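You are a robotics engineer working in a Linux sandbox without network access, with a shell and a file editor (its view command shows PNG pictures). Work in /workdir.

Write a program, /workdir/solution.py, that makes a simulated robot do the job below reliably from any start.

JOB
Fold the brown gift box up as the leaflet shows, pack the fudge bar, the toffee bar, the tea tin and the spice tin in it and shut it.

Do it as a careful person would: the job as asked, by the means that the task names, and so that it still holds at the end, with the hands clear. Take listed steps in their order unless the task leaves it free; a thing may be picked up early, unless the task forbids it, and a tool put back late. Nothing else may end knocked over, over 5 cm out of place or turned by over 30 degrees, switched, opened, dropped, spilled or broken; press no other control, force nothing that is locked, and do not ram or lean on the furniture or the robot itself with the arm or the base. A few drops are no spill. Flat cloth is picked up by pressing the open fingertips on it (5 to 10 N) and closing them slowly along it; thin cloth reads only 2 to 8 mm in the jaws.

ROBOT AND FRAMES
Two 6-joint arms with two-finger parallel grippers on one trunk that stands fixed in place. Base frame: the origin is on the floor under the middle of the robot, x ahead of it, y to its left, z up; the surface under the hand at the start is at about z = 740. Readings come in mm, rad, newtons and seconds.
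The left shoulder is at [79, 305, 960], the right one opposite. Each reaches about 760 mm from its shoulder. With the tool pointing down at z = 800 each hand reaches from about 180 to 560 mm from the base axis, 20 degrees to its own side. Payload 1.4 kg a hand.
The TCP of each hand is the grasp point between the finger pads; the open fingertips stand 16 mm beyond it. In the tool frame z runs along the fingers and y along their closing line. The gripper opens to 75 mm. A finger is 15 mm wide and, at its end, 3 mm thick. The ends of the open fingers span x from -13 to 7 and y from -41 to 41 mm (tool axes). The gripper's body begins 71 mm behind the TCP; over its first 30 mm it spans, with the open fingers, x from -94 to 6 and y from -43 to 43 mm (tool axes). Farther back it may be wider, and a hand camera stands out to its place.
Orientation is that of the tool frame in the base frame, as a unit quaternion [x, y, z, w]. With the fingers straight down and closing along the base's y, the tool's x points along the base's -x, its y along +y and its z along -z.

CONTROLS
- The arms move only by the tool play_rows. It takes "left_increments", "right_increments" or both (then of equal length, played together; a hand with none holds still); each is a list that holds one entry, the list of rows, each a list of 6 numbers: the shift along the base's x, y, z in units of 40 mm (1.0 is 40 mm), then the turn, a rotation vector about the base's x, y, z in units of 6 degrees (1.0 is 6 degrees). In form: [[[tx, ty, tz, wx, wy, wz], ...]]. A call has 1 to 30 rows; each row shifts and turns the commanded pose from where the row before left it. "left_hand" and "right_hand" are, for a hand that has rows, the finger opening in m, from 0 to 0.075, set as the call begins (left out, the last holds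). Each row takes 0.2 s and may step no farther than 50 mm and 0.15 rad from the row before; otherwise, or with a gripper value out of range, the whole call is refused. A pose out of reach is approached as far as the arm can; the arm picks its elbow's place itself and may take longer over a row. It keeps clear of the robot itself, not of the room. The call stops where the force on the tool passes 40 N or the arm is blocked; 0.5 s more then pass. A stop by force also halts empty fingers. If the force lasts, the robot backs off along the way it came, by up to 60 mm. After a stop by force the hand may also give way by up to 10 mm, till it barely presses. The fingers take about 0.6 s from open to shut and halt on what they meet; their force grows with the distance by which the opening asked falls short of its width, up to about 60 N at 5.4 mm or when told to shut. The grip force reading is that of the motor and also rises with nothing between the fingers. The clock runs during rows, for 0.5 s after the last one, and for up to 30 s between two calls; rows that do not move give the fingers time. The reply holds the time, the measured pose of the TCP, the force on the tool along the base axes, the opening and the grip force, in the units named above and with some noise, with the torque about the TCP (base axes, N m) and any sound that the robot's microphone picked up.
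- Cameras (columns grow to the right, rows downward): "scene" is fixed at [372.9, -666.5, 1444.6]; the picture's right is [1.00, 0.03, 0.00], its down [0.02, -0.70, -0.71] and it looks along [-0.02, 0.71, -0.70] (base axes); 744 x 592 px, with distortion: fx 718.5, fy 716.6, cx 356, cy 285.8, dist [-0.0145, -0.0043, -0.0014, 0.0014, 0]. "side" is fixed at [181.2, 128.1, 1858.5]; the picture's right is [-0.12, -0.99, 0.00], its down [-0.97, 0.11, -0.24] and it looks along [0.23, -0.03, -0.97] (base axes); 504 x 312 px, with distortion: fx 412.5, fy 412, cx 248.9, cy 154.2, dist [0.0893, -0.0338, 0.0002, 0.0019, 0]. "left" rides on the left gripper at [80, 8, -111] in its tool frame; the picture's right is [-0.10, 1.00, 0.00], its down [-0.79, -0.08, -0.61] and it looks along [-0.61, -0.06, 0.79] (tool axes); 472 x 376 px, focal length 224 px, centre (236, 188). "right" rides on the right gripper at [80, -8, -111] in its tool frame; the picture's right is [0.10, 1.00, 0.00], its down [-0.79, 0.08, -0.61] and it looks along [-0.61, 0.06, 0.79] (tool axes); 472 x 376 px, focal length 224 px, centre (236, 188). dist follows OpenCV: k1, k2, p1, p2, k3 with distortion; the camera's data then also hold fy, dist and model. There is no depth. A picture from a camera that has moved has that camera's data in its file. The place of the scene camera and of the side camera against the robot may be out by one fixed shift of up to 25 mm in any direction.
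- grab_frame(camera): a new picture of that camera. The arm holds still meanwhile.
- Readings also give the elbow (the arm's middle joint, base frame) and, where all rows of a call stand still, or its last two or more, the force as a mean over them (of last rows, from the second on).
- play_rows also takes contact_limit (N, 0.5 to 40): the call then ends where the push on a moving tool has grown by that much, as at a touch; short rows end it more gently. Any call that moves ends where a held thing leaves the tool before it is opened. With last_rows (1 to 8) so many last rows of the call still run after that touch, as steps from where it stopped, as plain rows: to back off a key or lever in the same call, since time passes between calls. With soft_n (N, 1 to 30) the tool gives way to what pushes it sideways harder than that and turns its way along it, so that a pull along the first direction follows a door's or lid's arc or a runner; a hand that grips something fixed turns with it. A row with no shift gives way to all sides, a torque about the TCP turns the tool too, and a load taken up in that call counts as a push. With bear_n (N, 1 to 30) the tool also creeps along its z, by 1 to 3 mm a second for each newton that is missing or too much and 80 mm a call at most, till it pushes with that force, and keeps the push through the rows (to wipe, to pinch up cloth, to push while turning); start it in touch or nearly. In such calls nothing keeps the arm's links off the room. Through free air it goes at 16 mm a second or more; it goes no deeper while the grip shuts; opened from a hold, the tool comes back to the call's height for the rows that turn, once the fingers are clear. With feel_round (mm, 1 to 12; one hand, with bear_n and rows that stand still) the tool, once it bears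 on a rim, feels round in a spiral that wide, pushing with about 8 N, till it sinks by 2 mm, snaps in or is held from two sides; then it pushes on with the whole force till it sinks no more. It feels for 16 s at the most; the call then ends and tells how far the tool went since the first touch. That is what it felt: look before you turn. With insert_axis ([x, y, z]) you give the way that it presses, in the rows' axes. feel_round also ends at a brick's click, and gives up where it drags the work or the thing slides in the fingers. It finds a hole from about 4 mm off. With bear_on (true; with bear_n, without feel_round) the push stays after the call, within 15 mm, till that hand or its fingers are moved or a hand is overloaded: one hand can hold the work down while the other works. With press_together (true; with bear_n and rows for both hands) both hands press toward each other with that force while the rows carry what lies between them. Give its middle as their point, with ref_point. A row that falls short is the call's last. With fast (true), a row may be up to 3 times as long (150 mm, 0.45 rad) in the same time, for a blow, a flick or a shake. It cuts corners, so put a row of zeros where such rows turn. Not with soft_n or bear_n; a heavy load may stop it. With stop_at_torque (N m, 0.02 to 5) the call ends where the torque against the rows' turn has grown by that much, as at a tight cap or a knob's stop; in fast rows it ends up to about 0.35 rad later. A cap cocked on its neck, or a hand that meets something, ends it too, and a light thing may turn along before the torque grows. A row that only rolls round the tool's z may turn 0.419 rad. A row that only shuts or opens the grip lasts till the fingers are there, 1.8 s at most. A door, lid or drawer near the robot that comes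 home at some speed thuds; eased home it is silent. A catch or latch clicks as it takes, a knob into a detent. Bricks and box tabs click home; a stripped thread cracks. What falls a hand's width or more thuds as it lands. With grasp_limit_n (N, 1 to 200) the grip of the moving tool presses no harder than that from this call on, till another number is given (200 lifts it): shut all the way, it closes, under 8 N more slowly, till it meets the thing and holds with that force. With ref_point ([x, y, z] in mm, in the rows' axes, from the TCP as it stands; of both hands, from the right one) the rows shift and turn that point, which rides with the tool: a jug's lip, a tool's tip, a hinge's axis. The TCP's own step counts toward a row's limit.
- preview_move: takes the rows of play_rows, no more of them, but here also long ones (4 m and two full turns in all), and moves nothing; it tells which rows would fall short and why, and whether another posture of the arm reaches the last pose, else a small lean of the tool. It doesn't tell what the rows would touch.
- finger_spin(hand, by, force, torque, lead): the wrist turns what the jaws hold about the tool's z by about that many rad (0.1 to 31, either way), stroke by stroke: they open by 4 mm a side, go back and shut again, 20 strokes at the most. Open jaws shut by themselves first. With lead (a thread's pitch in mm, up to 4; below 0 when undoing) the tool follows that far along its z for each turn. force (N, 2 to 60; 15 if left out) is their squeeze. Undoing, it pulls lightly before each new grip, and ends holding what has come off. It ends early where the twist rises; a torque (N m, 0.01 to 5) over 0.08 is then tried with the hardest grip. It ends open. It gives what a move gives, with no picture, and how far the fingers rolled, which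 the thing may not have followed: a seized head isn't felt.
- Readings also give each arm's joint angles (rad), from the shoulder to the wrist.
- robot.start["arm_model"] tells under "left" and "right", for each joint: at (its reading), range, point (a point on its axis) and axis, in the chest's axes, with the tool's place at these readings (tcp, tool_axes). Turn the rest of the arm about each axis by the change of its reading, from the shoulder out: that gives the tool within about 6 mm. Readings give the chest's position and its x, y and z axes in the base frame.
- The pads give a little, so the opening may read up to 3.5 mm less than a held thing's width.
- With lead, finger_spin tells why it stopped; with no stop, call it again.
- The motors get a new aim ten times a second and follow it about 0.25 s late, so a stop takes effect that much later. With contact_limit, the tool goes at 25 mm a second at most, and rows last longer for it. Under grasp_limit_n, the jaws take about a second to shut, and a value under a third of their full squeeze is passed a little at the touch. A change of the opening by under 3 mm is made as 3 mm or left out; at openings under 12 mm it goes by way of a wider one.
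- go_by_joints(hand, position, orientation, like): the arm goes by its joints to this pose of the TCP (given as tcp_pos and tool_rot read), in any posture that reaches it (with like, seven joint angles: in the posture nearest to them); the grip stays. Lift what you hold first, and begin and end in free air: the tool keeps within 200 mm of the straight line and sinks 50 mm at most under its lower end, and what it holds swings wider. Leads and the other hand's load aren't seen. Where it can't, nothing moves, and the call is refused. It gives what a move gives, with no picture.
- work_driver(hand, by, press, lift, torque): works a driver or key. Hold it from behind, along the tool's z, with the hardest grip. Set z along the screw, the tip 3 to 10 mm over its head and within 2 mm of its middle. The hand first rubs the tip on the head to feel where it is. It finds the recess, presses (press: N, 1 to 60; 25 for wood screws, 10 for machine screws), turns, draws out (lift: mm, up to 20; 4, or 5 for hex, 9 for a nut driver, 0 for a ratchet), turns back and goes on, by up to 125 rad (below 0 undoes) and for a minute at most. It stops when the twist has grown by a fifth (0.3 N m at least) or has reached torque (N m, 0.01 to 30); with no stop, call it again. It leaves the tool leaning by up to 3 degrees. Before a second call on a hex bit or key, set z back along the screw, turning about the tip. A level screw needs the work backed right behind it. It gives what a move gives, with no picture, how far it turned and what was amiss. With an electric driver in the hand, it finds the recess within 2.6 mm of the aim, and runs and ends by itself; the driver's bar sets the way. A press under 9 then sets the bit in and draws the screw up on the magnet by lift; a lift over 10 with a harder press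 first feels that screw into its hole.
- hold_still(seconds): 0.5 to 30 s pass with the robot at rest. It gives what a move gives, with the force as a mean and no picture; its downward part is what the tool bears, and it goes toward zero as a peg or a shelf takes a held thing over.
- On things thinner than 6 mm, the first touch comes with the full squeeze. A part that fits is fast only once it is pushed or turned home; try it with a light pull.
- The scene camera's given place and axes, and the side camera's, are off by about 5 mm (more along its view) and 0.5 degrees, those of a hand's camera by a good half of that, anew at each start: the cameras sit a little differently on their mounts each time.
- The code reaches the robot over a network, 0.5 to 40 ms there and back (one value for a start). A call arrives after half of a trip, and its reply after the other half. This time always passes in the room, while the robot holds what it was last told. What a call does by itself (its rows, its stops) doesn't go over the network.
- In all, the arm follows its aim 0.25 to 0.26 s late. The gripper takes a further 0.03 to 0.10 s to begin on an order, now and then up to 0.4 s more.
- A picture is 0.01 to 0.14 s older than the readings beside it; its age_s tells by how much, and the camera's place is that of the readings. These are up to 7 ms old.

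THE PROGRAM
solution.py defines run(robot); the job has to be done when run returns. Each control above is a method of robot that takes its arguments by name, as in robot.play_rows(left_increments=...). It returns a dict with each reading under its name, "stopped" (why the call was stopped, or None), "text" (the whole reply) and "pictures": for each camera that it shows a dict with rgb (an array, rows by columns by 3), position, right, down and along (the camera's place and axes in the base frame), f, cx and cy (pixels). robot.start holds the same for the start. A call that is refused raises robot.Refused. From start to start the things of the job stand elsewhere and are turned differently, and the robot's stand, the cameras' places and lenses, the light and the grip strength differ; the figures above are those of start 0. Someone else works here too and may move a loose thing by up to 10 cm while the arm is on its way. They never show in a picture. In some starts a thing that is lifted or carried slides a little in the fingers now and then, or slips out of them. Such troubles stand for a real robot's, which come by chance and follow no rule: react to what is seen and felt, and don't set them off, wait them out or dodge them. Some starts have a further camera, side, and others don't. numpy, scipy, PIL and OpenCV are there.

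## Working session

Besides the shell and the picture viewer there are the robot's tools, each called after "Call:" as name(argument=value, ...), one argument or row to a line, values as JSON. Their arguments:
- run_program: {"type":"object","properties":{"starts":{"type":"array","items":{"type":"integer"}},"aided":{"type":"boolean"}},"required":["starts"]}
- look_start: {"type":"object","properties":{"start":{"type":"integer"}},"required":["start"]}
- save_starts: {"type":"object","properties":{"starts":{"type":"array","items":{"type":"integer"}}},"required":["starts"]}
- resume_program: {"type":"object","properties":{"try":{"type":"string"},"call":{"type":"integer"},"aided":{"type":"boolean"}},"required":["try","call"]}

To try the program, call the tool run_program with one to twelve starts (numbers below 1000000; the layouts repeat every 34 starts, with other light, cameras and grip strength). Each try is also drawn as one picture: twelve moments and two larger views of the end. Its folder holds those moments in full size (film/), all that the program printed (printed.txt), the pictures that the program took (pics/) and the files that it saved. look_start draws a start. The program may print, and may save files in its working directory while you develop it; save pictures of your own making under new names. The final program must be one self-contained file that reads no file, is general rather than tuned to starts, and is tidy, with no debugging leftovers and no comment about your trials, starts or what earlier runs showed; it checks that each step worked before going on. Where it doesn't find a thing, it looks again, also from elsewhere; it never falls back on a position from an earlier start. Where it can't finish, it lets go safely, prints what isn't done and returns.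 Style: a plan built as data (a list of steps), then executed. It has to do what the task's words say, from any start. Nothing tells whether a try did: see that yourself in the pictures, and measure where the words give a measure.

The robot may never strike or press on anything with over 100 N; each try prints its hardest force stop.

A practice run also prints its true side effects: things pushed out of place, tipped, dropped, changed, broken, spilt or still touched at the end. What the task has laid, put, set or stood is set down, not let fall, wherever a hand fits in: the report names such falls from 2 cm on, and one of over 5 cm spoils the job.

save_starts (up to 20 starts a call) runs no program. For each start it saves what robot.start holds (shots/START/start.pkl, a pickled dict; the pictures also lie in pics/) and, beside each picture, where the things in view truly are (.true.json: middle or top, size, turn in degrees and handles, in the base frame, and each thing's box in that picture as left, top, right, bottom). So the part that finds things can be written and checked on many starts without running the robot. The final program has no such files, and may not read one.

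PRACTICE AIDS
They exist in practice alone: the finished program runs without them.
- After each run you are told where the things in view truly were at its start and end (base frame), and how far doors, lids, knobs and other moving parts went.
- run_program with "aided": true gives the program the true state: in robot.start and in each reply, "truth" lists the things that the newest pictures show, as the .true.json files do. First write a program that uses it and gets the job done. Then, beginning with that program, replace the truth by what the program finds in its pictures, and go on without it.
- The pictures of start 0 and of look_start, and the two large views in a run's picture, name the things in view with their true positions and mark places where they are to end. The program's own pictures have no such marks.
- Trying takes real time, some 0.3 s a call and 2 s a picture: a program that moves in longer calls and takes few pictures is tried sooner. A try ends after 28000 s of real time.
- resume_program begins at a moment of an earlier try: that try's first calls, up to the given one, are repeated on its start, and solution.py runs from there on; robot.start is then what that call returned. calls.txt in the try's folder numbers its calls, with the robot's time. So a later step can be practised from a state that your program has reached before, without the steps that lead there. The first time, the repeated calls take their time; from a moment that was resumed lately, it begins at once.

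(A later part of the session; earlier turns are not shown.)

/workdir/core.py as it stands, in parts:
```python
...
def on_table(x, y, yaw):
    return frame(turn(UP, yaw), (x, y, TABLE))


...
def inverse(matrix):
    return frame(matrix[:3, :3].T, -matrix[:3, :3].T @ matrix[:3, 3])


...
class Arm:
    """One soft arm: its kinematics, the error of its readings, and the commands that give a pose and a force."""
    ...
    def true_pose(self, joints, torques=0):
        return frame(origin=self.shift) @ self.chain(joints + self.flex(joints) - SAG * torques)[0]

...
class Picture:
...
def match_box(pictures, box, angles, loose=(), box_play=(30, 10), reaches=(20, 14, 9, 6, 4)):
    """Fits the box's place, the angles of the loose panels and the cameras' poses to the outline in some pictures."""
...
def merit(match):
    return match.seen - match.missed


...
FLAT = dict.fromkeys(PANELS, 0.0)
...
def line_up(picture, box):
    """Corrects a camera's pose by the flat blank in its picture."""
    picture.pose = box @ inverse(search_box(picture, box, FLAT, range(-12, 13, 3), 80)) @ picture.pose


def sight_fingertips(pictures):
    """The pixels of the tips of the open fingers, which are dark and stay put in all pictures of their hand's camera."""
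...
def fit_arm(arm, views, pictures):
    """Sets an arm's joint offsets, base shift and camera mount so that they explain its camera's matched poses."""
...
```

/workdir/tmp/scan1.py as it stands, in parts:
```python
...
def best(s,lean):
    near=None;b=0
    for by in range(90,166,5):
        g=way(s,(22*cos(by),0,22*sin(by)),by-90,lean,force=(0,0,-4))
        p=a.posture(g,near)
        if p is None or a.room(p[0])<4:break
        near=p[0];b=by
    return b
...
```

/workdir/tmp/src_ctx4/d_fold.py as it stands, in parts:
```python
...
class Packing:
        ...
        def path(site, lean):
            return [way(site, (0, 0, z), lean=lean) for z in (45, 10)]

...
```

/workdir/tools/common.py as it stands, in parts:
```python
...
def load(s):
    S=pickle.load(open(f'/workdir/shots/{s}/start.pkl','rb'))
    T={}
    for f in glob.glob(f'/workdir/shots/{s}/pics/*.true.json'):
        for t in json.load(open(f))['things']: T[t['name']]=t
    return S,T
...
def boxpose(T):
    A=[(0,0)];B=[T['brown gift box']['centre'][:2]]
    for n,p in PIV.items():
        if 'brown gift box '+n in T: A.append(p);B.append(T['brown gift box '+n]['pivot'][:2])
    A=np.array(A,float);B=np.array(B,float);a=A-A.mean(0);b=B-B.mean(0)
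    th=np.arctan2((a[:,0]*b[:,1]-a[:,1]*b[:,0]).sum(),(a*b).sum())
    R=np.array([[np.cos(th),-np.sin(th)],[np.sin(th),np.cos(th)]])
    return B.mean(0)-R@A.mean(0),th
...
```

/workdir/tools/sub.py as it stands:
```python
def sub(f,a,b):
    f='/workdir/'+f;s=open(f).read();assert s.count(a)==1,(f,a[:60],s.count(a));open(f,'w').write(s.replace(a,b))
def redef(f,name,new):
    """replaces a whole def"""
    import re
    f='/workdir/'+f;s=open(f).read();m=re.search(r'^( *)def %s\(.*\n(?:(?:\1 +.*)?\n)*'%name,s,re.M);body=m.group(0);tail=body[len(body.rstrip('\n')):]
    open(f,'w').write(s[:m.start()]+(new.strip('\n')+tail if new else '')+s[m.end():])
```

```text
truly, parts that move: brown gift box left back ear turns from 90 (shut) to 0 (open) degrees: 0 at the start, 0 to 0 on the way, 0 at the end; brown gift box inner wall turns from 90 (shut) to 0 (open) degrees: -0 at the start, -0 to -0 on the way, -0 at the end; brown gift box wall top turns from 90 (shut) to 0 (open) degrees: -0 at the start, -0 to -0 on the way, -0 at the end; brown gift box left lid wing turns from 90 (shut) to 0 (open) degrees: 0 at the start, 0 to 0 on the way, 0 at the end; brown gift box front wall turns from 90 (shut) to 0 (open) degrees: -0 at the start, -0 to -0 on the way, 0 at the end; brown gift box left front ear turns from 90 (shut) to 0 (open) degrees: -0 at the start, -0 to -0 on the way, 0 at the end; brown gift box left side turns from 90 (shut) to 0 (open) degrees: -0 at the start, -0 to -0 on the way, 0 at the end; brown gift box back wall turns from 90 (shut) to 0 (open) degrees: -0 at the start, -0 to 0.1 on the way, 0.1 at the end

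start 13: the program ran to its end; ended at 115 s after 63 calls; force stops 0; side effects: none; picture: runs/048_start13/film.png
truly, at the start (base frame, mm): brown gift box middle [456.0, 40.0, 741.0], turned -44.0 degrees; fudge bar middle [650.0, 379.0, 751.0], turned 25.0 degrees; brown gift box inside top [457.0, 41.0, 743.0], turned -44.0 degrees; toffee bar middle [365.0, -286.0, 751.0], turned 74.0 degrees; tea tin middle [437.0, 303.0, 751.0], turned -140.0 degrees; spice tin middle [550.0, -225.0, 751.0], turned 171.0 degrees; brown gift box inner wall middle [343.0, -77.0, 741.0], turned to -0.0 degrees (shut 90.0, open 0.0); brown gift box wall top middle [363.0, -57.0, 741.0], turned to -0.0 degrees (shut 90.0, open 0.0); brown gift box front wall middle [383.0, -36.0, 741.0], turned to -0.0 degrees (shut 90.0, open 0.0); brown gift box right front ear middle [462.0, -112.0, 741.0], turned to -0.0 degrees (shut 90.0, open 0.0); brown gift box left front ear middle [304.0, 40.0, 741.0], turned to -0.0 degrees (shut 90.0, open 0.0); brown gift box left side middle [377.0, 116.0, 741.0], turned to -0.0 degrees (shut 90.0, open 0.0); brown gift box right side middle [535.0, -36.0, 741.0], turned to -0.0 degrees (shut 90.0, open 0.0); brown gift box left back ear middle [449.0, 191.0, 741.0], turned to 0.0 degrees (shut 90.0, open 0.0); brown gift box back wall middle [528.0, 115.0, 741.0], turned to -0.0 degrees (shut 90.0, open 0.0); brown gift box left lid wing middle [528.0, 258.0, 741.0], turned to 0.0 degrees (shut 90.0, open 0.0)
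truly, at the end (base frame, mm): brown gift box middle [455.0, 40.0, 742.0], turned -44.0 degrees; fudge bar middle [650.0, 379.0, 751.0], turned 25.0 degrees; brown gift box inside top [456.0, 41.0, 743.0], turned -44.0 degrees; toffee bar middle [365.0, -286.0, 751.0], turned 74.0 degrees; tea tin middle [437.0, 303.0, 751.0], turned -140.0 degrees; spice tin middle [550.0, -225.0, 751.0], turned 171.0 degrees; brown gift box left back ear middle [449.0, 191.0, 742.0], turned to 0.0 degrees (shut 90.0, open 0.0); brown gift box left lid wing middle [528.0, 258.0, 741.0], turned to 0.0 degrees (shut 90.0, open 0.0); brown gift box left side middle [376.0, 116.0, 742.0], turned to 0.0 degrees (shut 90.0, open 0.0); brown gift box right front ear middle [461.0, -111.0, 742.0], turned to 0.0 degrees (shut 90.0, open 0.0); brown gift box inner wall middle [342.0, -76.0, 742.0], turned to 0.2 degrees (shut 90.0, open 0.0); brown gift box back wall middle [528.0, 115.0, 742.0], turned to -0.0 degrees (shut 90.0, open 0.0); brown gift box wall top middle [362.0, -56.0, 742.0], turned to 0.1 degrees (shut 90.0, open 0.0); brown gift box left front ear middle [303.0, 41.0, 742.0], turned to 0.0 degrees (shut 90.0, open 0.0); brown gift box lid middle [597.0, 187.0, 741.0], turned to 0.0 degrees (shut 90.0, open 0.0); brown gift box front wall middle [382.0, -35.0, 741.0], turned to 0.0 degrees (shut 90.0, open 0.0)
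truly, parts that move: brown gift box inner wall turns from 90 (shut) to 0 (open) degrees: -0 at the start, -0 to 0.2 on the way, 0.2 at the end; brown gift box wall top turns from 90 (shut) to 0 (open) degrees: -0 at the start, -0.1 to 0.1 on the way, 0.1 at the end; brown gift box front wall turns from 90 (shut) to 0 (open) degrees: -0 at the start, -0.1 to -0 on the way, 0 at the end; brown gift box right front ear turns from 90 (shut) to 0 (open) degrees: -0 at the start, -0 to -0 on the way, 0 at the end; brown gift box left front ear turns from 90 (shut) to 0 (open) degrees: -0 at the start, -0 to -0 on the way, 0 at the end; brown gift box left side turns from 90 (shut) to 0 (open) degrees: -0 at the start, -0 to -0 on the way, 0 at the end; brown gift box right side turns from 90 (shut) to 0 (open) degrees: -0 at the start, -0 to -0 on the way, 0 at the end; brown gift box left back ear turns from 90 (shut) to 0 (open) degrees: 0 at the start, 0 to 0 on the way, 0 at the end

start 15: the program ran to its end; ended at 84 s after 45 calls; force stops 0; side effects: none; picture: runs/048_start15/film.png
truly, at the start (base frame, mm): brown gift box middle [549.0, 63.0, 741.0], turned 25.0 degrees; fudge bar middle [437.0, 422.0, 751.0], turned -3.0 degrees; brown gift box inside top [548.0, 65.0, 743.0], turned 25.0 degrees; toffee bar middle [390.0, -151.0, 751.0], turned 124.0 degrees; tea tin middle [615.0, 491.0, 751.0], turned -5.0 degrees; spice tin middle [478.0, -276.0, 751.0], turned -26.0 degrees; brown gift box left lid wing middle [372.0, 211.0, 741.0], turned to 0.0 degrees (shut 90.0, open 0.0); brown gift box lid middle [464.0, 249.0, 741.0], turned to 0.0 degrees (shut 90.0, open 0.0); brown gift box lid flap middle [424.0, 336.0,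 741.0], turned to 0.0 degrees (shut 90.0, open 0.0); brown gift box left back ear middle [406.0, 113.0, 741.0], turned to 0.0 degrees (shut 90.0, open 0.0); brown gift box back wall middle [505.0, 159.0, 741.0], turned to -0.0 degrees (shut 90.0, open 0.0); brown gift box right lid wing middle [553.0, 293.0, 741.0], turned to 0.0 degrees (shut 90.0, open 0.0); brown gift box left side middle [449.0, 18.0, 741.0], turned to -0.0 degrees (shut 90.0, open 0.0); brown gift box right back ear middle [605.0, 204.0, 741.0], turned to 0.0 degrees (shut 90.0, open 0.0); brown gift box right side middle [648.0, 109.0, 741.0], turned to -0.0 degrees (shut 90.0, open 0.0); brown gift box left front ear middle [493.0, -78.0, 741.0], turned to -0.0 degrees (shut 90.0, open 0.0)
truly, at the end (base frame, mm): brown gift box middle [549.0, 63.0, 742.0], turned 25.0 degrees; fudge bar middle [437.0, 422.0, 751.0], turned -3.0 degrees; brown gift box inside top [548.0, 65.0, 743.0], turned 25.0 degrees; toffee bar middle [390.0, -151.0, 751.0], turned 124.0 degrees; tea tin middle [615.0, 491.0, 751.0], turned -5.0 degrees; spice tin middle [478.0, -276.0, 751.0], turned -26.0 degrees; brown gift box lid flap middle [424.0, 336.0, 742.0], turned to 0.1 degrees (shut 90.0, open 0.0); brown gift box left lid wing middle [372.0, 211.0, 742.0], turned to 0.1 degrees (shut 90.0, open 0.0); brown gift box lid middle [464.0, 249.0, 741.0], turned to 0.0 degrees (shut 90.0, open 0.0); brown gift box left back ear middle [406.0, 113.0, 742.0], turned to 0.0 degrees (shut 90.0, open 0.0); brown gift box right lid wing middle [553.0, 293.0, 742.0], turned to 0.1 degrees (shut 90.0, open 0.0); brown gift box back wall middle [505.0, 159.0, 742.0], turned to -0.1 degrees (shut 90.0, open 0.0); brown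 gift box right back ear middle [605.0, 204.0, 742.0], turned to 0.0 degrees (shut 90.0, open 0.0); brown gift box left front ear middle [493.0, -78.0, 742.0], turned to 0.0 degrees (shut 90.0, open 0.0); brown gift box left side middle [449.0, 18.0, 742.0], turned to 0.0 degrees (shut 90.0, open 0.0); brown gift box right side middle [648.0, 109.0, 742.0], turned to 0.0 degrees (shut 90.0, open 0.0)
truly, parts that move: brown gift box left lid wing turns from 90 (shut) to 0 (open) degrees: 0 at the start, 0 to 0.1 on the way, 0.1 at the end; brown gift box lid turns from 90 (shut) to 0 (open) degrees: 0 at the start, 0 to 0.1 on the way, 0 at the end; brown gift box lid flap turns from 90 (shut) to 0 (open) degrees: 0 at the start, 0 to 0.1 on the way, 0.1 at the end; brown gift box left back ear turns from 90 (shut) to 0 (open) degrees: 0 at the start, 0 to 0 on the way, 0 at the end; brown gift box back wall turns from 90 (shut) to 0 (open) degrees: -0 at the start, -0.1 to -0 on the way, -0.1 at the end; brown gift box right lid wing turns from 90 (shut) to 0 (open) degrees: 0 at the start, 0 to 0.1 on the way, 0.1 at the end; brown gift box left side turns from 90 (shut) to 0 (open) degrees: -0 at the start, -0 to -0 on the way, 0 at the end; brown gift box right back ear turns from 90 (shut) to 0 (open) degrees: 0 at the start, 0 to 0 on the way, 0 at the end

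start 17: the program ran to its end; ended at 113 s after 61 calls; force stops 0; side effects: none; picture: runs/048_start17/film.png
truly, at the start (base frame, mm): brown gift box middle [385.0, 202.0, 741.0], turned 150.0 degrees; fudge bar middle [375.0, 422.0, 751.0], turned -123.0 degrees; brown gift box inside top [384.0, 200.0, 743.0], turned 150.0 degrees; toffee bar middle [291.0, -214.0, 751.0], turned 79.0 degrees; tea tin middle [279.0, 452.0, 751.0], turned -119.0 degrees; spice tin middle [353.0, -451.0, 751.0], turned 105.0 degrees; brown gift box lid middle [282.0, 26.0, 741.0], turned to -0.0 degrees (shut 90.0, open 0.0); brown gift box lid flap middle [234.0, -56.0, 741.0], turned to 0.0 degrees (shut 90.0, open 0.0); brown gift box left lid wing middle [366.0, -27.0, 741.0], turned to 0.0 degrees (shut 90.0, open 0.0); brown gift box right lid wing middle [195.0, 73.0, 741.0], turned to 0.0 degrees (shut 90.0, open 0.0); brown gift box back wall middle [332.0, 111.0, 741.0], turned to -0.0 degrees (shut 90.0, open 0.0); brown gift box right side middle [290.0, 257.0, 741.0], turned to 0.0 degrees (shut 90.0, open 0.0); brown gift box left back ear middle [427.0, 56.0, 741.0], turned to 0.0 degrees (shut 90.0, open 0.0); brown gift box right back ear middle [238.0, 167.0, 741.0], turned to 0.0 degrees (shut 90.0, open 0.0); brown gift box right front ear middle [344.0, 348.0, 741.0], turned to -0.0 degrees (shut 90.0, open 0.0); brown gift box front wall middle [438.0, 292.0, 741.0], turned to -0.0 degrees (shut 90.0, open 0.0)
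truly, at the end (base frame, mm): brown gift box middle [385.0, 202.0, 742.0], turned 150.0 degrees; fudge bar middle [375.0, 422.0, 751.0], turned -123.0 degrees; brown gift box inside top [384.0, 200.0, 743.0], turned 150.0 degrees; toffee bar middle [291.0, -214.0, 751.0], turned 79.0 degrees; tea tin middle [279.0, 452.0, 751.0], turned -119.0 degrees; spice tin middle [353.0, -451.0, 751.0], turned 105.0 degrees; brown gift box right front ear middle [344.0, 348.0, 742.0], turned to 0.0 degrees (shut 90.0, open 0.0); brown gift box right side middle [290.0, 257.0, 742.0], turned to 0.0 degrees (shut 90.0, open 0.0); brown gift box front wall middle [438.0, 292.0, 742.0], turned to 0.0 degrees (shut 90.0, open 0.0); brown gift box wall top middle [453.0, 317.0, 742.0], turned to 0.0 degrees (shut 90.0, open 0.0); brown gift box inner wall middle [467.0, 342.0, 742.0], turned to -0.0 degrees (shut 90.0, open 0.0); brown gift box right back ear middle [238.0, 167.0, 742.0], turned to -0.0 degrees (shut 90.0, open 0.0); brown gift box back wall middle [332.0, 111.0, 742.0], turned to -0.0 degrees (shut 90.0, open 0.0); brown gift box left front ear middle [533.0, 237.0, 742.0], turned to 0.0 degrees (shut 90.0, open 0.0); brown gift box left side middle [480.0, 146.0, 742.0], turned to 0.0 degrees (shut 90.0, open 0.0); brown gift box lid flap middle [234.0, -56.0, 742.0], turned to 0.0 degrees (shut 90.0, open 0.0)
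truly, parts that move: brown gift box lid turns from 90 (shut) to 0 (open) degrees: -0 at the start, -0 to -0 on the way, 0 at the end; brown gift box lid flap turns from 90 (shut) to 0 (open) degrees: 0 at the start, 0 to 0 on the way, 0 at the end; brown gift box left lid wing turns from 90 (shut) to 0 (open) degrees: 0 at the start, 0 to 0 on the way, 0 at the end; brown gift box right lid wing turns from 90 (shut) to 0 (open) degrees: 0 at the start, 0 to 0 on the way, 0 at the end; brown gift box back wall turns from 90 (shut) to 0 (open) degrees: -0 at the start, -0 to -0 on the way, -0 at the end; brown gift box right side turns from 90 (shut) to 0 (open) degrees: 0 at the start, 0 to 0 on the way, 0 at the end; brown gift box left back ear turns from 90 (shut) to 0 (open) degrees: 0 at the start, 0 to 0 on the way, -0 at the end; brown gift box right back ear turns from 90 (shut) to 0 (open) degrees: 0 at the start, 0 to 0 on the way, -0 at the end

start 23: the program ran to its end; ended at 89 s after 51 calls; force stops 0; side effects: none; picture: runs/048_start23/film.png
truly, at the start (base frame, mm): brown gift box middle [448.0, -107.0, 741.0], turned 131.0 degrees; fudge bar middle [370.0, 169.0, 751.0], turned -172.0 degrees; brown gift box inside top [447.0, -108.0, 743.0], turned 131.0 degrees; toffee bar middle [633.0, -474.0, 751.0], turned 67.0 degrees; tea tin middle [560.0, 312.0, 751.0], turned -5.0 degrees; spice tin middle [479.0, -371.0, 751.0], turned -34.0 degrees; brown gift box left lid wing middle [356.0, -318.0, 741.0], turned to 0.0 degrees (shut 90.0, open 0.0); brown gift box lid flap middle [222.0, -303.0, 741.0], turned to 0.0 degrees (shut 90.0, open 0.0); brown gift box lid middle [294.0, -241.0, 741.0], turned to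 0.0 degrees (shut 90.0, open 0.0); brown gift box left back ear middle [441.0, -258.0, 741.0], turned to 0.0 degrees (shut 90.0, open 0.0)
truly, at the end (base frame, mm): brown gift box middle [448.0, -107.0, 742.0], turned 131.0 degrees; fudge bar middle [370.0, 169.0, 751.0], turned -172.0 degrees; brown gift box inside top [447.0, -108.0, 743.0], turned 131.0 degrees; toffee bar middle [633.0, -474.0, 751.0], turned 67.0 degrees; tea tin middle [560.0, 312.0, 751.0], turned -5.0 degrees; spice tin middle [479.0, -371.0, 751.0], turned -34.0 degrees; brown gift box left lid wing middle [356.0, -318.0, 742.0], turned to 0.0 degrees (shut 90.0, open 0.0); brown gift box lid middle [294.0, -241.0, 742.0], turned to -0.0 degrees (shut 90.0, open 0.0); brown gift box lid flap middle [222.0, -303.0, 741.0], turned to 0.0 degrees (shut 90.0, open 0.0); brown gift box left back ear middle [441.0, -258.0, 742.0], turned to 0.0 degrees (shut 90.0, open 0.0); brown gift box back wall middle [369.0, -176.0, 742.0], turned to 0.0 degrees (shut 90.0, open 0.0); brown gift box right lid wing middle [226.0, -168.0, 742.0], turned to 0.0 degrees (shut 90.0, open 0.0); brown gift box left side middle [520.0, -190.0, 742.0], turned to 0.0 degrees (shut 90.0, open 0.0); brown gift box right back ear middle [297.0, -93.0, 742.0], turned to 0.0 degrees (shut 90.0, open 0.0); brown gift box right side middle [376.0, -24.0, 742.0], turned to 0.0 degrees (shut 90.0, open 0.0); brown gift box right front ear middle [455.0, 44.0, 742.0], turned to 0.0 degrees (shut 90.0, open 0.0)
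truly, parts that move: brown gift box left lid wing turns from 90 (shut) to 0 (open) degrees: 0 at the start, 0 to 0 on the way, 0 at the end; brown gift box lid flap turns from 90 (shut) to 0 (open) degrees: 0 at the start, 0 to 0 on the way, 0 at the end; brown gift box lid turns from 90 (shut) to 0 (open) degrees: 0 at the start, 0 to 0.1 on the way, -0 at the end; brown gift box left back ear turns from 90 (shut) to 0 (open) degrees: 0 at the start, 0 to 0 on the way, 0 at the end; brown gift box right front ear turns from 90 (shut) to 0 (open) degrees: -0 at the start, -0 to -0 on the way, 0 at the end; brown gift box right side turns from 90 (shut) to 0 (open) degrees: 0 at the start, 0 to 0 on the way, 0 at the end; brown gift box back wall turns from 90 (shut) to 0 (open) degrees: -0 at the start, -0 to -0 on the way, 0 at the end; brown gift box right lid wing turns from 90 (shut) to 0 (open) degrees: 0 at the start, 0 to 0 on the way, 0 at the end

start 26: the program ran to its end; ended at 99 s after 53 calls; force stops 0; side effects: none; picture: runs/048_start26/film.png
truly, at the start (base frame, mm): brown gift box middle [348.0, -187.0, 741.0], turned 35.0 degrees; fudge bar middle [336.0, 348.0, 751.0], turned -2.0 degrees; brown gift box inside top [347.0, -186.0, 743.0], turned 35.0 degrees; toffee bar middle [555.0, -441.0, 751.0], turned 8.0 degrees; tea tin middle [432.0, 145.0, 751.0], turned 105.0 degrees; spice tin middle [475.0, -520.0, 751.0], turned 162.0 degrees; brown gift box right lid wing middle [310.0, 40.0, 741.0], turned to 0.0 degrees (shut 90.0, open 0.0); brown gift box lid middle [230.0, -20.0, 741.0], turned to -0.0 degrees (shut 90.0, open 0.0); brown gift box lid flap middle [176.0, 58.0, 741.0], turned to 0.0 degrees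 (shut 90.0, open 0.0); brown gift box right back ear middle [377.0, -39.0, 741.0], turned to 0.0 degrees (shut 90.0, open 0.0); brown gift box back wall middle [287.0, -101.0, 741.0], turned to -0.0 degrees (shut 90.0, open 0.0); brown gift box left lid wing middle [147.0, -74.0, 741.0], turned to 0.0 degrees (shut 90.0, open 0.0); brown gift box left back ear middle [198.0, -165.0, 741.0], turned to 0.0 degrees (shut 90.0, open 0.0); brown gift box right side middle [437.0, -124.0, 741.0], turned to -0.0 degrees (shut 90.0, open 0.0); brown gift box left side middle [258.0, -250.0, 741.0], turned to 0.0 degrees (shut 90.0, open 0.0); brown gift box left front ear middle [318.0, -336.0, 741.0], turned to -0.0 degrees (shut 90.0, open 0.0)
truly, at the end (base frame, mm): brown gift box middle [347.0, -187.0, 742.0], turned 35.0 degrees; fudge bar middle [336.0, 348.0, 751.0], turned -2.0 degrees; brown gift box inside top [346.0, -186.0, 743.0], turned 35.0 degrees; toffee bar middle [555.0, -441.0, 751.0], turned 8.0 degrees; tea tin middle [432.0, 145.0, 751.0], turned 105.0 degrees; spice tin middle [475.0, -520.0, 751.0], turned 162.0 degrees; brown gift box left front ear middle [318.0, -336.0, 742.0], turned to 0.0 degrees (shut 90.0, open 0.0); brown gift box front wall middle [407.0, -273.0, 742.0], turned to -0.0 degrees (shut 90.0, open 0.0); brown gift box wall top middle [424.0, -297.0, 742.0], turned to -0.1 degrees (shut 90.0, open 0.0); brown gift box left side middle [257.0, -250.0, 742.0], turned to 0.0 degrees (shut 90.0, open 0.0); brown gift box inner wall middle [440.0, -320.0, 742.0], turned to 0.1 degrees (shut 90.0, open 0.0); brown gift box right front ear middle [497.0, -211.0, 742.0], turned to 0.0 degrees (shut 90.0, open 0.0); brown gift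 box left back ear middle [198.0, -165.0, 742.0], turned to -0.0 degrees (shut 90.0, open 0.0); brown gift box back wall middle [287.0, -101.0, 742.0], turned to -0.0 degrees (shut 90.0, open 0.0); brown gift box right side middle [437.0, -124.0, 742.0], turned to -0.0 degrees (shut 90.0, open 0.0); brown gift box right lid wing middle [310.0, 40.0, 742.0], turned to 0.0 degrees (shut 90.0, open 0.0)
truly, parts that move: brown gift box right lid wing turns from 90 (shut) to 0 (open) degrees: 0 at the start, 0 to 0 on the way, 0 at the end; brown gift box lid turns from 90 (shut) to 0 (open) degrees: -0 at the start, -0 to -0 on the way, 0 at the end; brown gift box lid flap turns from 90 (shut) to 0 (open) degrees: 0 at the start, 0 to 0 on the way, 0 at the end; brown gift box right back ear turns from 90 (shut) to 0 (open) degrees: 0 at the start, 0 to 0 on the way, -0 at the end; brown gift box back wall turns from 90 (shut) to 0 (open) degrees: -0 at the start, -0 to -0 on the way, -0 at the end; brown gift box left lid wing turns from 90 (shut) to 0 (open) degrees: 0 at the start, 0 to 0 on the way, -0 at the end; brown gift box left back ear turns from 90 (shut) to 0 (open) degrees: 0 at the start, 0 to 0 on the way, -0 at the end; brown gift box right side turns from 90 (shut) to 0 (open) degrees: -0 at the start, -0 to -0 on the way, -0 at the end

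start 28: the program ran to its end; ended at 59 s after 34 calls; force stops 0; side effects: none; picture: runs/048_start28/film.png
truly, at the start (base frame, mm): brown gift box middle [527.0, -128.0, 741.0], turned -13.0 degrees; fudge bar middle [509.0, 274.0, 751.0], turned -136.0 degrees; brown gift box inside top [527.0, -126.0, 743.0], turned -13.0 degrees; toffee bar middle [545.0, -390.0, 751.0], turned 142.0 degrees; tea tin middle [387.0, 255.0, 751.0], turned 56.0 degrees; spice tin middle [543.0, -512.0, 751.0], turned 59.0 degrees; brown gift box left front ear middle [396.0, -205.0, 741.0], turned to -0.0 degrees (shut 90.0, open 0.0); brown gift box left back ear middle [444.0, -1.0, 741.0], turned to 0.0 degrees (shut 90.0, open 0.0); brown gift box left side middle [420.0, -103.0, 741.0], turned to -0.0 degrees (shut 90.0, open 0.0); brown gift box left lid wing middle [478.0, 97.0, 741.0], turned to 0.0 degrees (shut 90.0, open 0.0); brown gift box inner wall middle [489.0, -286.0, 741.0], turned to -0.0 degrees (shut 90.0, open 0.0); brown gift box wall top middle [496.0, -258.0, 741.0], turned to -0.0 degrees (shut 90.0, open 0.0); brown gift box front wall middle [503.0, -230.0, 741.0], turned to -0.0 degrees (shut 90.0, open 0.0); brown gift box back wall middle [551.0, -26.0, 741.0], turned to -0.0 degrees (shut 90.0, open 0.0); brown gift box lid middle [574.0, 71.0, 741.0], turned to 0.0 degrees (shut 90.0, open 0.0); brown gift box right front ear middle [609.0, -255.0, 741.0], turned to -0.0 degrees (shut 90.0, open 0.0)
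truly, at the end (base frame, mm): brown gift box middle [527.0, -128.0, 741.0], turned -13.0 degrees; fudge bar middle [509.0, 274.0, 751.0], turned -136.0 degrees; brown gift box inside top [527.0, -126.0, 743.0], turned -13.0 degrees; toffee bar middle [545.0, -390.0, 751.0], turned 142.0 degrees; tea tin middle [387.0, 255.0, 751.0], turned 56.0 degrees; spice tin middle [543.0, -512.0, 751.0], turned 59.0 degrees; brown gift box left front ear middle [396.0, -205.0, 741.0], turned to -0.0 degrees (shut 90.0, open 0.0); brown gift box inner wall middle [489.0, -286.0, 741.0], turned to -0.0 degrees (shut 90.0, open 0.0); brown gift box wall top middle [496.0, -258.0, 741.0], turned to -0.0 degrees (shut 90.0, open 0.0); brown gift box front wall middle [503.0, -230.0, 741.0], turned to -0.0 degrees (shut 90.0, open 0.0); brown gift box left side middle [420.0, -103.0, 741.0], turned to -0.0 degrees (shut 90.0, open 0.0); brown gift box left lid wing middle [478.0, 97.0, 741.0], turned to 0.0 degrees (shut 90.0, open 0.0); brown gift box right front ear middle [609.0, -255.0, 741.0], turned to -0.0 degrees (shut 90.0, open 0.0); brown gift box lid flap middle [596.0, 163.0, 741.0], turned to 0.0 degrees (shut 90.0, open 0.0); brown gift box left back ear middle [444.0, -1.0, 741.0], turned to 0.0 degrees (shut 90.0, open 0.0); brown gift box lid middle [574.0, 71.0, 741.0], turned to 0.0 degrees (shut 90.0, open 0.0)
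truly, parts that move: brown gift box left front ear turns from 90 (shut) to 0 (open) degrees: -0 at the start, -0 to -0 on the way, -0 at the end; brown gift box left back ear turns from 90 (shut) to 0 (open) degrees: 0 at the start, 0 to 0 on the way, 0 at the end; brown gift box left side turns from 90 (shut) to 0 (open) degrees: -0 at the start, -0 to -0 on the way, -0 at the end; brown gift box left lid wing turns from 90 (shut) to 0 (open) degrees: 0 at the start, 0 to 0 on the way, 0 at the end; brown gift box inner wall turns from 90 (shut) to 0 (open) degrees: -0 at the start, -0 to -0 on the way, -0 at the end; brown gift box wall top turns from 90 (shut) to 0 (open) degrees: -0 at the start, -0 to -0 on the way, -0 at the end; brown gift box front wall turns from 90 (shut) to 0 (open) degrees: -0 at the start, -0 to -0 on the way, -0 at the end; brown gift box back wall turns from 90 (shut) to 0 (open) degrees: -0 at the start, -0 to -0 on the way, -0 at the end

start 29: the program ran to its end; ended at 108 s after 61 calls; force stops 0; side effects: none; picture: runs/048_start29/film.png
truly, at the start (base frame, mm): brown gift box middle [509.0, 11.0, 741.0], turned -159.0 degrees; fudge bar middle [394.0, 327.0, 751.0], turned 38.0 degrees; brown gift box inside top [509.0, 10.0, 743.0], turned -159.0 degrees; toffee bar middle [450.0, -472.0, 751.0], turned 117.0 degrees; tea tin middle [601.0, 456.0, 751.0], turned -105.0 degrees; spice tin middle [397.0, -260.0, 751.0], turned 107.0 degrees; brown gift box inner wall middle [450.0, 163.0, 741.0], turned to -0.0 degrees (shut 90.0, open 0.0); brown gift box right front ear middle [369.0, 70.0, 741.0], turned to -0.0 degrees (shut 90.0, open 0.0); brown gift box wall top middle [460.0,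 136.0, 741.0], turned to -0.0 degrees (shut 90.0, open 0.0); brown gift box front wall middle [471.0, 109.0, 741.0], turned to -0.0 degrees (shut 90.0, open 0.0); brown gift box right side middle [406.0, -28.0, 741.0], turned to -0.0 degrees (shut 90.0, open 0.0); brown gift box right back ear middle [444.0, -125.0, 741.0], turned to 0.0 degrees (shut 90.0, open 0.0); brown gift box left front ear middle [573.0, 149.0, 741.0], turned to -0.0 degrees (shut 90.0, open 0.0); brown gift box right lid wing middle [491.0, -218.0, 741.0], turned to 0.0 degrees (shut 90.0, open 0.0); brown gift box left side middle [611.0, 51.0, 741.0], turned to -0.0 degrees (shut 90.0, open 0.0); brown gift box back wall middle [546.0, -86.0, 741.0], turned to -0.0 degrees (shut 90.0, open 0.0)
truly, at the end (base frame, mm): brown gift box middle [508.0, 11.0, 742.0], turned -159.0 degrees; fudge bar middle [394.0, 327.0, 751.0], turned 38.0 degrees; brown gift box inside top [509.0, 10.0, 743.0], turned -159.0 degrees; toffee bar middle [450.0, -472.0, 751.0], turned 117.0 degrees; tea tin middle [601.0, 456.0, 751.0], turned -105.0 degrees; spice tin middle [397.0, -260.0, 751.0], turned 107.0 degrees; brown gift box right lid wing middle [491.0, -218.0, 742.0], turned to 0.1 degrees (shut 90.0, open 0.0); brown gift box inner wall middle [450.0, 162.0, 742.0], turned to 0.1 degrees (shut 90.0, open 0.0); brown gift box right back ear middle [444.0, -125.0, 742.0], turned to 0.0 degrees (shut 90.0, open 0.0); brown gift box wall top middle [460.0, 136.0, 742.0], turned to 0.2 degrees (shut 90.0, open 0.0); brown gift box right front ear middle [368.0, 70.0, 742.0], turned to 0.0 degrees (shut 90.0, open 0.0); brown gift box front wall middle [471.0, 109.0, 742.0], turned to -0.0 degrees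 (shut 90.0, open 0.0); brown gift box lid middle [582.0, -179.0, 741.0], turned to 0.0 degrees (shut 90.0, open 0.0); brown gift box lid flap middle [616.0, -268.0, 741.0], turned to -0.0 degrees (shut 90.0, open 0.0); brown gift box right side middle [406.0, -28.0, 742.0], turned to 0.0 degrees (shut 90.0, open 0.0); brown gift box left front ear middle [573.0, 149.0, 742.0], turned to -0.0 degrees (shut 90.0, open 0.0)
truly, parts that move: brown gift box inner wall turns from 90 (shut) to 0 (open) degrees: -0 at the start, -0 to 0.1 on the way, 0.1 at the end; brown gift box right front ear turns from 90 (shut) to 0 (open) degrees: -0 at the start, -0 to -0 on the way, 0 at the end; brown gift box wall top turns from 90 (shut) to 0 (open) degrees: -0 at the start, -0 to 0.2 on the way, 0.2 at the end; brown gift box front wall turns from 90 (shut) to 0 (open) degrees: -0 at the start, -0 to -0 on the way, -0 at the end; brown gift box right side turns from 90 (shut) to 0 (open) degrees: -0 at the start, -0 to -0 on the way, 0 at the end; brown gift box right back ear turns from 90 (shut) to 0 (open) degrees: 0 at the start, 0 to 0 on the way, 0 at the end; brown gift box left front ear turns from 90 (shut) to 0 (open) degrees: -0 at the start, -0 to -0 on the way, -0 at the end; brown gift box right lid wing turns from 90 (shut) to 0 (open) degrees: 0 at the start, 0 to 0.1 on the way, 0.1 at the end

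start 32: the program ran to its end; ended at 114 s after 63 calls; force stops 0; side effects: none; picture: runs/048_start32/film.png
truly, at the start (base frame, mm): brown gift box middle [392.0, 22.0, 741.0], turned 170.0 degrees; fudge bar middle [337.0, 372.0, 751.0], turned -130.0 degrees; brown gift box inside top [392.0, 20.0, 743.0], turned 170.0 degrees; toffee bar middle [591.0, -284.0, 751.0], turned 40.0 degrees; tea tin middle [390.0, 271.0, 751.0], turned 16.0 degrees; spice tin middle [385.0, -361.0, 751.0], turned 137.0 degrees; brown gift box right front ear middle [302.0, 144.0, 741.0], turned to -0.0 degrees (shut 90.0, open 0.0); brown gift box right side middle [284.0, 41.0, 741.0], turned to -0.0 degrees (shut 90.0, open 0.0); brown gift box front wall middle [410.0, 125.0, 741.0], turned to -0.0 degrees (shut 90.0, open 0.0); brown gift box wall top middle [415.0, 154.0, 741.0], turned to -0.0 degrees (shut 90.0, open 0.0); brown gift box inner wall middle [420.0, 182.0, 741.0], turned to -0.0 degrees (shut 90.0, open 0.0); brown gift box right lid wing middle [259.0, -165.0, 741.0], turned to 0.0 degrees (shut 90.0, open 0.0); brown gift box lid middle [357.0, -179.0, 741.0], turned to 0.0 degrees (shut 90.0, open 0.0); brown gift box right back ear middle [266.0, -62.0, 741.0], turned to 0.0 degrees (shut 90.0, open 0.0); brown gift box back wall middle [374.0, -81.0, 741.0], turned to -0.0 degrees (shut 90.0, open 0.0); brown gift box lid flap middle [341.0, -273.0, 741.0], turned to 0.0 degrees (shut 90.0, open 0.0)
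truly, at the end (base frame, mm): brown gift box middle [392.0, 22.0, 742.0], turned 170.0 degrees; fudge bar middle [337.0, 372.0, 751.0], turned -130.0 degrees; brown gift box inside top [392.0, 20.0, 743.0], turned 170.0 degrees; toffee bar middle [591.0, -284.0, 751.0], turned 40.0 degrees; tea tin middle [390.0, 271.0, 751.0], turned 16.0 degrees; spice tin middle [385.0, -361.0, 751.0], turned 137.0 degrees; brown gift box lid flap middle [341.0, -273.0, 741.0], turned to -0.0 degrees (shut 90.0, open 0.0); brown gift box lid middle [357.0, -179.0, 741.0], turned to 0.0 degrees (shut 90.0, open 0.0); brown gift box inner wall middle [420.0, 182.0, 742.0], turned to 0.1 degrees (shut 90.0, open 0.0); brown gift box left lid wing middle [454.0, -199.0, 742.0], turned to 0.0 degrees (shut 90.0, open 0.0); brown gift box right lid wing middle [259.0, -165.0, 742.0], turned to 0.1 degrees (shut 90.0, open 0.0); brown gift box right front ear middle [302.0, 144.0, 742.0], turned to -0.0 degrees (shut 90.0, open 0.0); brown gift box wall top middle [415.0, 154.0, 742.0], turned to -0.1 degrees (shut 90.0, open 0.0); brown gift box front wall middle [410.0, 125.0, 742.0], turned to -0.0 degrees (shut 90.0, open 0.0); brown gift box back wall middle [374.0, -81.0, 741.0], turned to 0.0 degrees (shut 90.0, open 0.0); brown gift box left back ear middle [482.0, -99.0, 742.0], turned to 0.0 degrees (shut 90.0, open 0.0)
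truly, parts that move: brown gift box right front ear turns from 90 (shut) to 0 (open) degrees: -0 at the start, -0 to -0 on the way, -0 at the end; brown gift box right side turns from 90 (shut) to 0 (open) degrees: -0 at the start, -0 to -0 on the way, 0 at the end; brown gift box front wall turns from 90 (shut) to 0 (open) degrees: -0 at the start, -0 to -0 on the way, -0 at the end; brown gift box wall top turns from 90 (shut) to 0 (open) degrees: -0 at the start, -0.1 to -0 on the way, -0.1 at the end; brown gift box inner wall turns from 90 (shut) to 0 (open) degrees: -0 at the start, -0 to 0.1 on the way, 0.1 at the end; brown gift box right lid wing turns from 90 (shut) to 0 (open) degrees: 0 at the start, 0 to 0.1 on the way, 0.1 at the end; brown gift box lid turns from 90 (shut) to 0 (open) degrees: 0 at the start, 0 to 0 on the way, 0 at the end; brown gift box right back ear turns from 90 (shut) to 0 (open) degrees: 0 at the start, 0 to 0 on the way, 0 at the end

start 33: the program ran to its end; ended at 114 s after 63 calls; force stops 0; side effects: none; picture: runs/048_start33/film.png
truly, at the start (base frame, mm): brown gift box middle [447.0, -149.0, 741.0], turned 17.0 degrees; fudge bar middle [290.0, 205.0, 751.0], turned 177.0 degrees; brown gift box inside top [447.0, -147.0, 743.0], turned 17.0 degrees; toffee bar middle [212.0, -143.0, 751.0], turned 128.0 degrees; tea tin middle [267.0, 280.0, 751.0], turned -176.0 degrees; spice tin middle [227.0, -434.0, 751.0], turned -93.0 degrees; brown gift box left lid wing middle [293.0, 22.0, 741.0], turned to 0.0 degrees (shut 90.0, open 0.0); brown gift box left front ear middle [372.0, -281.0, 741.0], turned to -0.0 degrees (shut 90.0, open 0.0); brown gift box left side middle [342.0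, -180.0, 741.0], turned to -0.0 degrees (shut 90.0, open 0.0); brown gift box front wall middle [477.0, -250.0, 741.0], turned to -0.0 degrees (shut 90.0, open 0.0); brown gift box wall top middle [485.0, -277.0, 741.0], turned to -0.0 degrees (shut 90.0, open 0.0); brown gift box lid middle [389.0, 47.0, 741.0], turned to 0.0 degrees (shut 90.0, open 0.0); brown gift box left back ear middle [313.0, -80.0, 741.0], turned to 0.0 degrees (shut 90.0, open 0.0); brown gift box inner wall middle [493.0, -304.0, 741.0], turned to -0.0 degrees (shut 90.0, open 0.0); brown gift box lid flap middle [362.0, 138.0, 741.0], turned to 0.0 degrees (shut 90.0, open 0.0); brown gift box back wall middle [418.0, -49.0, 741.0], turned to -0.0 degrees (shut 90.0, open 0.0)
truly, at the end (base frame, mm): brown gift box middle [447.0, -149.0, 742.0], turned 16.0 degrees; fudge bar middle [290.0, 205.0, 751.0], turned 177.0 degrees; brown gift box inside top [447.0, -147.0, 743.0], turned 16.0 degrees; toffee bar middle [212.0, -143.0, 751.0], turned 128.0 degrees; tea tin middle [267.0, 280.0, 751.0], turned -176.0 degrees; spice tin middle [227.0, -434.0, 751.0], turned -93.0 degrees; brown gift box left front ear middle [372.0, -281.0, 742.0], turned to 0.0 degrees (shut 90.0, open 0.0); brown gift box left side middle [342.0, -180.0, 742.0], turned to 0.0 degrees (shut 90.0, open 0.0); brown gift box wall top middle [485.0, -277.0, 742.0], turned to 0.0 degrees (shut 90.0, open 0.0); brown gift box inner wall middle [493.0, -304.0, 742.0], turned to 0.0 degrees (shut 90.0, open 0.0); brown gift box front wall middle [477.0, -250.0, 742.0], turned to 0.0 degrees (shut 90.0, open 0.0); brown gift box lid flap middle [362.0, 138.0, 742.0], turned to 0.1 degrees (shut 90.0, open 0.0);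 brown gift box left back ear middle [313.0, -80.0, 742.0], turned to 0.0 degrees (shut 90.0, open 0.0); brown gift box right front ear middle [582.0, -219.0, 742.0], turned to 0.0 degrees (shut 90.0, open 0.0); brown gift box lid middle [389.0, 47.0, 741.0], turned to 0.0 degrees (shut 90.0, open 0.0); brown gift box back wall middle [417.0, -49.0, 741.0], turned to -0.0 degrees (shut 90.0, open 0.0)
truly, parts that move: brown gift box left lid wing turns from 90 (shut) to 0 (open) degrees: 0 at the start, 0 to 0.1 on the way, 0.1 at the end; brown gift box left front ear turns from 90 (shut) to 0 (open) degrees: -0 at the start, -0 to -0 on the way, 0 at the end; brown gift box left side turns from 90 (shut) to 0 (open) degrees: -0 at the start, -0 to -0 on the way, 0 at the end; brown gift box front wall turns from 90 (shut) to 0 (open) degrees: -0 at the start, -0 to -0 on the way, 0 at the end; brown gift box wall top turns from 90 (shut) to 0 (open) degrees: -0 at the start, -0 to -0 on the way, 0 at the end; brown gift box lid turns from 90 (shut) to 0 (open) degrees: 0 at the start, 0 to 0 on the way, 0 at the end; brown gift box left back ear turns from 90 (shut) to 0 (open) degrees: 0 at the start, 0 to 0 on the way, 0 at the end; brown gift box inner wall turns from 90 (shut) to 0 (open) degrees: -0 at the start, -0 to -0 on the way, 0 at the end
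```

```bash
cd /workdir; for s in 0 4 6 13 15 17 23 26 28 29 32 33; do echo "$s: $(grep -v '^touch' runs/048_start$s/sum.txt | grep -v '^ *$' | tail -1 | cut -c1-120) $(grep '^touch' runs/048_start$s/sum.txt | tr -d ']' | awk '{printf "%s%s:%s ",substr($2,1,1),$3,$NF}')"; done
```

```text
0: core.Trouble: the right hand was held up 
4: gauge -13,0 mirror -1.0 0,0,0,2,0,-1/2,-1,3 -1,0,1,1,-1,1/-2,1,2 l8:2.9 l18:3.2 l8:3. l18:3.9 r8:4.8 r18:5. r8:2.9 r18:3.7 
6: gauge -15,1 mirror 1.0 0,-1,1,4,0,-2/6,-1,-6 0,0,-1,3,0,0/-6,1,-2 l8:2. l18:1.8 l8:6.4 l18:6.8 r8:3. r18:3.1 r8:1.2 r18:1.9 
13: gauge -17,0 mirror 1.0 0,-1,0,1,0,-4/-8,-2,-1 1,-3,7,-2,1,-1/8,2,7 l8:2. l18:2.4 l8:3.4 l18:4. r8:5.9 r18:6. r8:4.3 r18:4.9 
15: gauge -12,11 mirror 1.0 0,-1,0,1,1,-4/-4,5,-2 2,0,-5,5,2,0/4,-5,-13 l8:3.3 l18:3.6 l8:3.3 l18:4. 
17: gauge 6,6 mirror -1.0 0,0,0,2,0,-2/14,1,-1 -1,4,-26,19,-1,-2/-14,-1,-73 l8:3. l18:3.4 l8:2.3 l18:3.1 r8:-1.3 r18:0.7 
23: gauge -5,-4 mirror -1.0 0,-1,0,2,0,2/4,-2,-8 0,0,-1,0,1,0/-4,2,-1 r8:2.8 r18:3. r8:2. r18:3.4 
26: gauge -1,1 mirror 1.0 -1,0,0,2,0,1/7,-4,2 1,-1,1,-4,2,2/-7,4,6 r8:9.1 r18:9.9 r8:5.6 r18:7.4 
28: core.Trouble: the left camera does not make out the blank 
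29: gauge 3,-2 mirror -1.0 0,1,-1,-4,0,4/-8,-3,13 1,-2,0,0,3,-2/8,3,-5 l8:6.6 l18:8.4 l8:5.9 l18:7.9 r8:3.9 r18:5.2 r8:3.9 r18:5.3 
32: gauge -10,-2 mirror -1.0 -1,-1,1,1,-1,4/-2,-2,1 0,0,0,3,2,0/2,2,-1 l8:3.1 l18:3.2 l8:2.1 l18:2.7 r8:3.5 r18:3.5 r8:2.1 r18:2.6 
33: gauge -16,-2 mirror 1.0 -1,-1,0,4,0,2/2,-3,-6 1,-1,1,2,4,1/-2,3,0 l8:3. l18:2.9 l8:2.8 l18:3.1 r8:1.3 r18:1.6 r8:1.3 r18:2. 
```

```bash
cd /workdir && export OMP_NUM_THREADS=1 && grep -h "out of reach" runs/048_start0/sum.txt | cut -c1-200; cat > tmp/c1.py <<'E'
import sys,pickle;sys.path[:0]=['/workdir/tools','/workdir']
from core import *
from common import load,boxpose
out={}
for s in map(int,sys.argv[2:]):
    D=pickle.load(open(f'runs/048_start{s}/log.pkl','rb'));c,th=boxpose(load(s)[1]);box=on_table(*c,np.degrees(th))
    for h in ('left','right'):
        arm=Arm(h,D['start']);E=[e for e in D['log'] if e['arm']==h]
        if len(E)<3:print(s,h,len(E));continue
        Ps=[Picture(e['data']) for e in E];on=[inverse(e['read'])@p.given for e,p in zip(E,Ps)];best=[None]*len(E)
        for it,play in enumerate([(15,4),(8,2),(5,1.5)]):
            for i,(e,p) in enumerate(zip(E,Ps)):
                p.pose=arm.true_pose(e['joints'])@on[i]@arm.mount;p.play=play
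                if it==0:line_up(p,box)
                m=match_box([p],box,FLAT,box_play=(0,0))
                if it==0 or merit(m)>merit(best[i])-6:best[i]=m
            V=[(m,e['joints'],o) for m,e,o in zip(best,E,on) if m.seen>max(40,2.5*m.missed)]
            if len(V)>1:r=fit_arm(arm,V,Ps)
        print(s,h[0],' '.join(f'{m.seen}/{m.missed}' for m in best),np.degrees(arm.offsets).round(1),arm.shift.round(),round(r,2),flush=True)
        out[s,h]=dict(m=best,q=[e['joints'] for e in E],on=on,tips=sight_fingertips(Ps),arm=arm,box=box)
pickle.dump(out,open(f'tmp/c1_{sys.argv[1]}.pkl','wb'))
E
python tmp/c1.py a 0 4 6 13 15 17 > tmp/a.txt & python tmp/c1.py b 23 26 28 29 32 33 > tmp/b.txt; wait; cat tmp/a.txt tmp/b.txt
```

```text
44 park:779<circle_b r e1,411,-102 F3,5,-3 w75  right hand out of reach, approached as far as the arm can: row 2 (row 2: the arm would meet the other arm; short by 14.0 mm and 0.035 rad)
0 l 125/14 135/22 116/26 134/13 124/29 126/12 148/20 108/13 115/3 93/9 127/17 [ 0.3 -0.9  0.6 -0.1  0.8 -3.2] [ 6. -4.  3.] 0.51
0 r 202/17 231/20 220/22 202/18 145/10 159/0 174/14 112/24 [-0.6 -0.5  0.3 -2.1 -1.4 -1.2] [-4.  2.  3.] 0.39
4 l 129/8 127/23 96/8 150/4 139/20 117/17 112/9 123/15 145/9 [-0.4  0.2  0.2  2.  -0.1 -1.4] [14. -2.  3.] 0.42
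4 r 145/17 162/18 124/5 108/10 122/21 61/21 [-1.   0.1  0.5  1.4 -1.   1.1] [10.  1.  2.] 0.47
6 l 132/9 148/7 130/34 140/21 156/41 185/24 131/23 122/19 127/28 [-0.8 -1.4  0.6  4.  -0.2 -1.9] [19. -4. -6.] 0.56
6 r 165/31 184/19 165/12 141/2 206/12 145/7 135/2 144/1 111/12 [-0.   0.1 -0.9  2.7 -0.2  0.3] [10. -3. -2.] 0.49
13 l 133/8 199/1 170/13 113/7 157/4 144/2 117/0 100/4 105/3 [-0.5 -0.8  0.2  0.8  0.  -3.9] [ 8. -3. -1.] 0.36
13 r 146/19 145/28 139/12 140/35 201/18 193/9 144/14 158/30 91/10 [ 0.2 -0.4  0.   2.6  0.8 -1.6] [15.  2. -1.] 0.56
15 l 178/25 149/12 172/12 146/18 225/1 184/26 144/26 126/25 145/20 [-0.1 -0.9 -0.1  0.9  0.7 -4.2] [ 7. -6. -2.] 0.33
15 r 169/29 77/27 142/39 118/14 108/14 [ 0.4 -0.4 -0.4 -0.3  1.9 -0.6] [ 0.  2. -1.] 0.37
17 l 103/25 106/22 84/36 103/18 123/25 139/20 142/13 85/13 96/14 111/20 90/12 93/26 [-0.2 -0.4 -0.3  1.6  0.5 -2.3] [ 8. -5. -1.] 0.5
17 r 170/28 171/22 170/28 141/29 111/20 154/18 77/5 [-0.  -0.3 -0.3 -2.7 -0.4 -1.3] [-7.  0.  2.] 0.35
23 l 145/22 136/4 133/10 103/24 143/25 185/21 107/29 94/28 [-0.6 -1.3 -0.1  2.  -0.   1.6] [ 6. -1. -8.] 0.42
23 r 111/37 122/42 126/4 96/37 156/5 140/10 95/16 99/24 87/32 [ 0.2 -0.4 -0.6  0.2  1.3 -0.1] [ 2.  3. -1.] 0.36
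26 l 151/35 131/12 153/32 202/17 106/32 96/41 106/4 [-0.5  0.6 -0.5  2.3  0.4  1.4] [10. -1.  1.] 0.26
26 r 135/3 143/49 153/31 103/20 124/18 106/11 112/9 104/16 98/8 128/19 123/32 [ 0.3 -1.3  1.5 -4.3  2.2  1.8] [-8.  4.  6.] 0.45
28 l 145/22 154/15 152/15 178/23 141/20 [ 0.7  0.1 -2.9  6.   1.3 -1.3] [13.  6. -8.] 0.62
28 r 152/12 206/18 216/9 107/3 194/18 138/2 124/0 141/6 141/5 [-0.2 -1.2  0.4  1.1  0.3  3.1] [ 8.  2. -3.] 0.42
29 l 192/14 151/10 133/14 155/10 212/18 204/15 166/24 135/21 122/13 [ 0.   0.1  0.4 -5.1  0.8  3.5] [-13.   1.  11.] 0.51
29 r 142/8 206/17 163/10 128/18 162/0 149/14 147/5 151/4 [ 0.8 -1.8  0.2  0.3  3.2 -1.9] [ 3.  7. -6.] 0.32
32 l 131/3 143/3 113/7 128/6 171/8 179/21 162/12 88/18 120/20 [-0.6 -0.7  0.7  0.6 -0.8  4.5] [8. 0. 1.] 0.41
32 r 158/15 157/16 135/24 116/30 168/15 139/2 126/4 101/10 137/22 [ 0.1 -0.5 -0.3  2.6  2.2 -0.4] [11.  5. -1.] 0.47
33 l 174/23 105/29 98/40 117/33 185/37 181/34 150/27 101/20 104/24 [-0.9 -1.  -0.   4.2 -0.2  1.7] [17. -3. -5.] 0.38
33 r 108/24 142/28 144/5 116/16 144/27 142/10 118/12 91/12 128/22 [ 0.8 -0.7  0.6  1.7  3.8  1.1] [13.  5. -1.] 0.59
```

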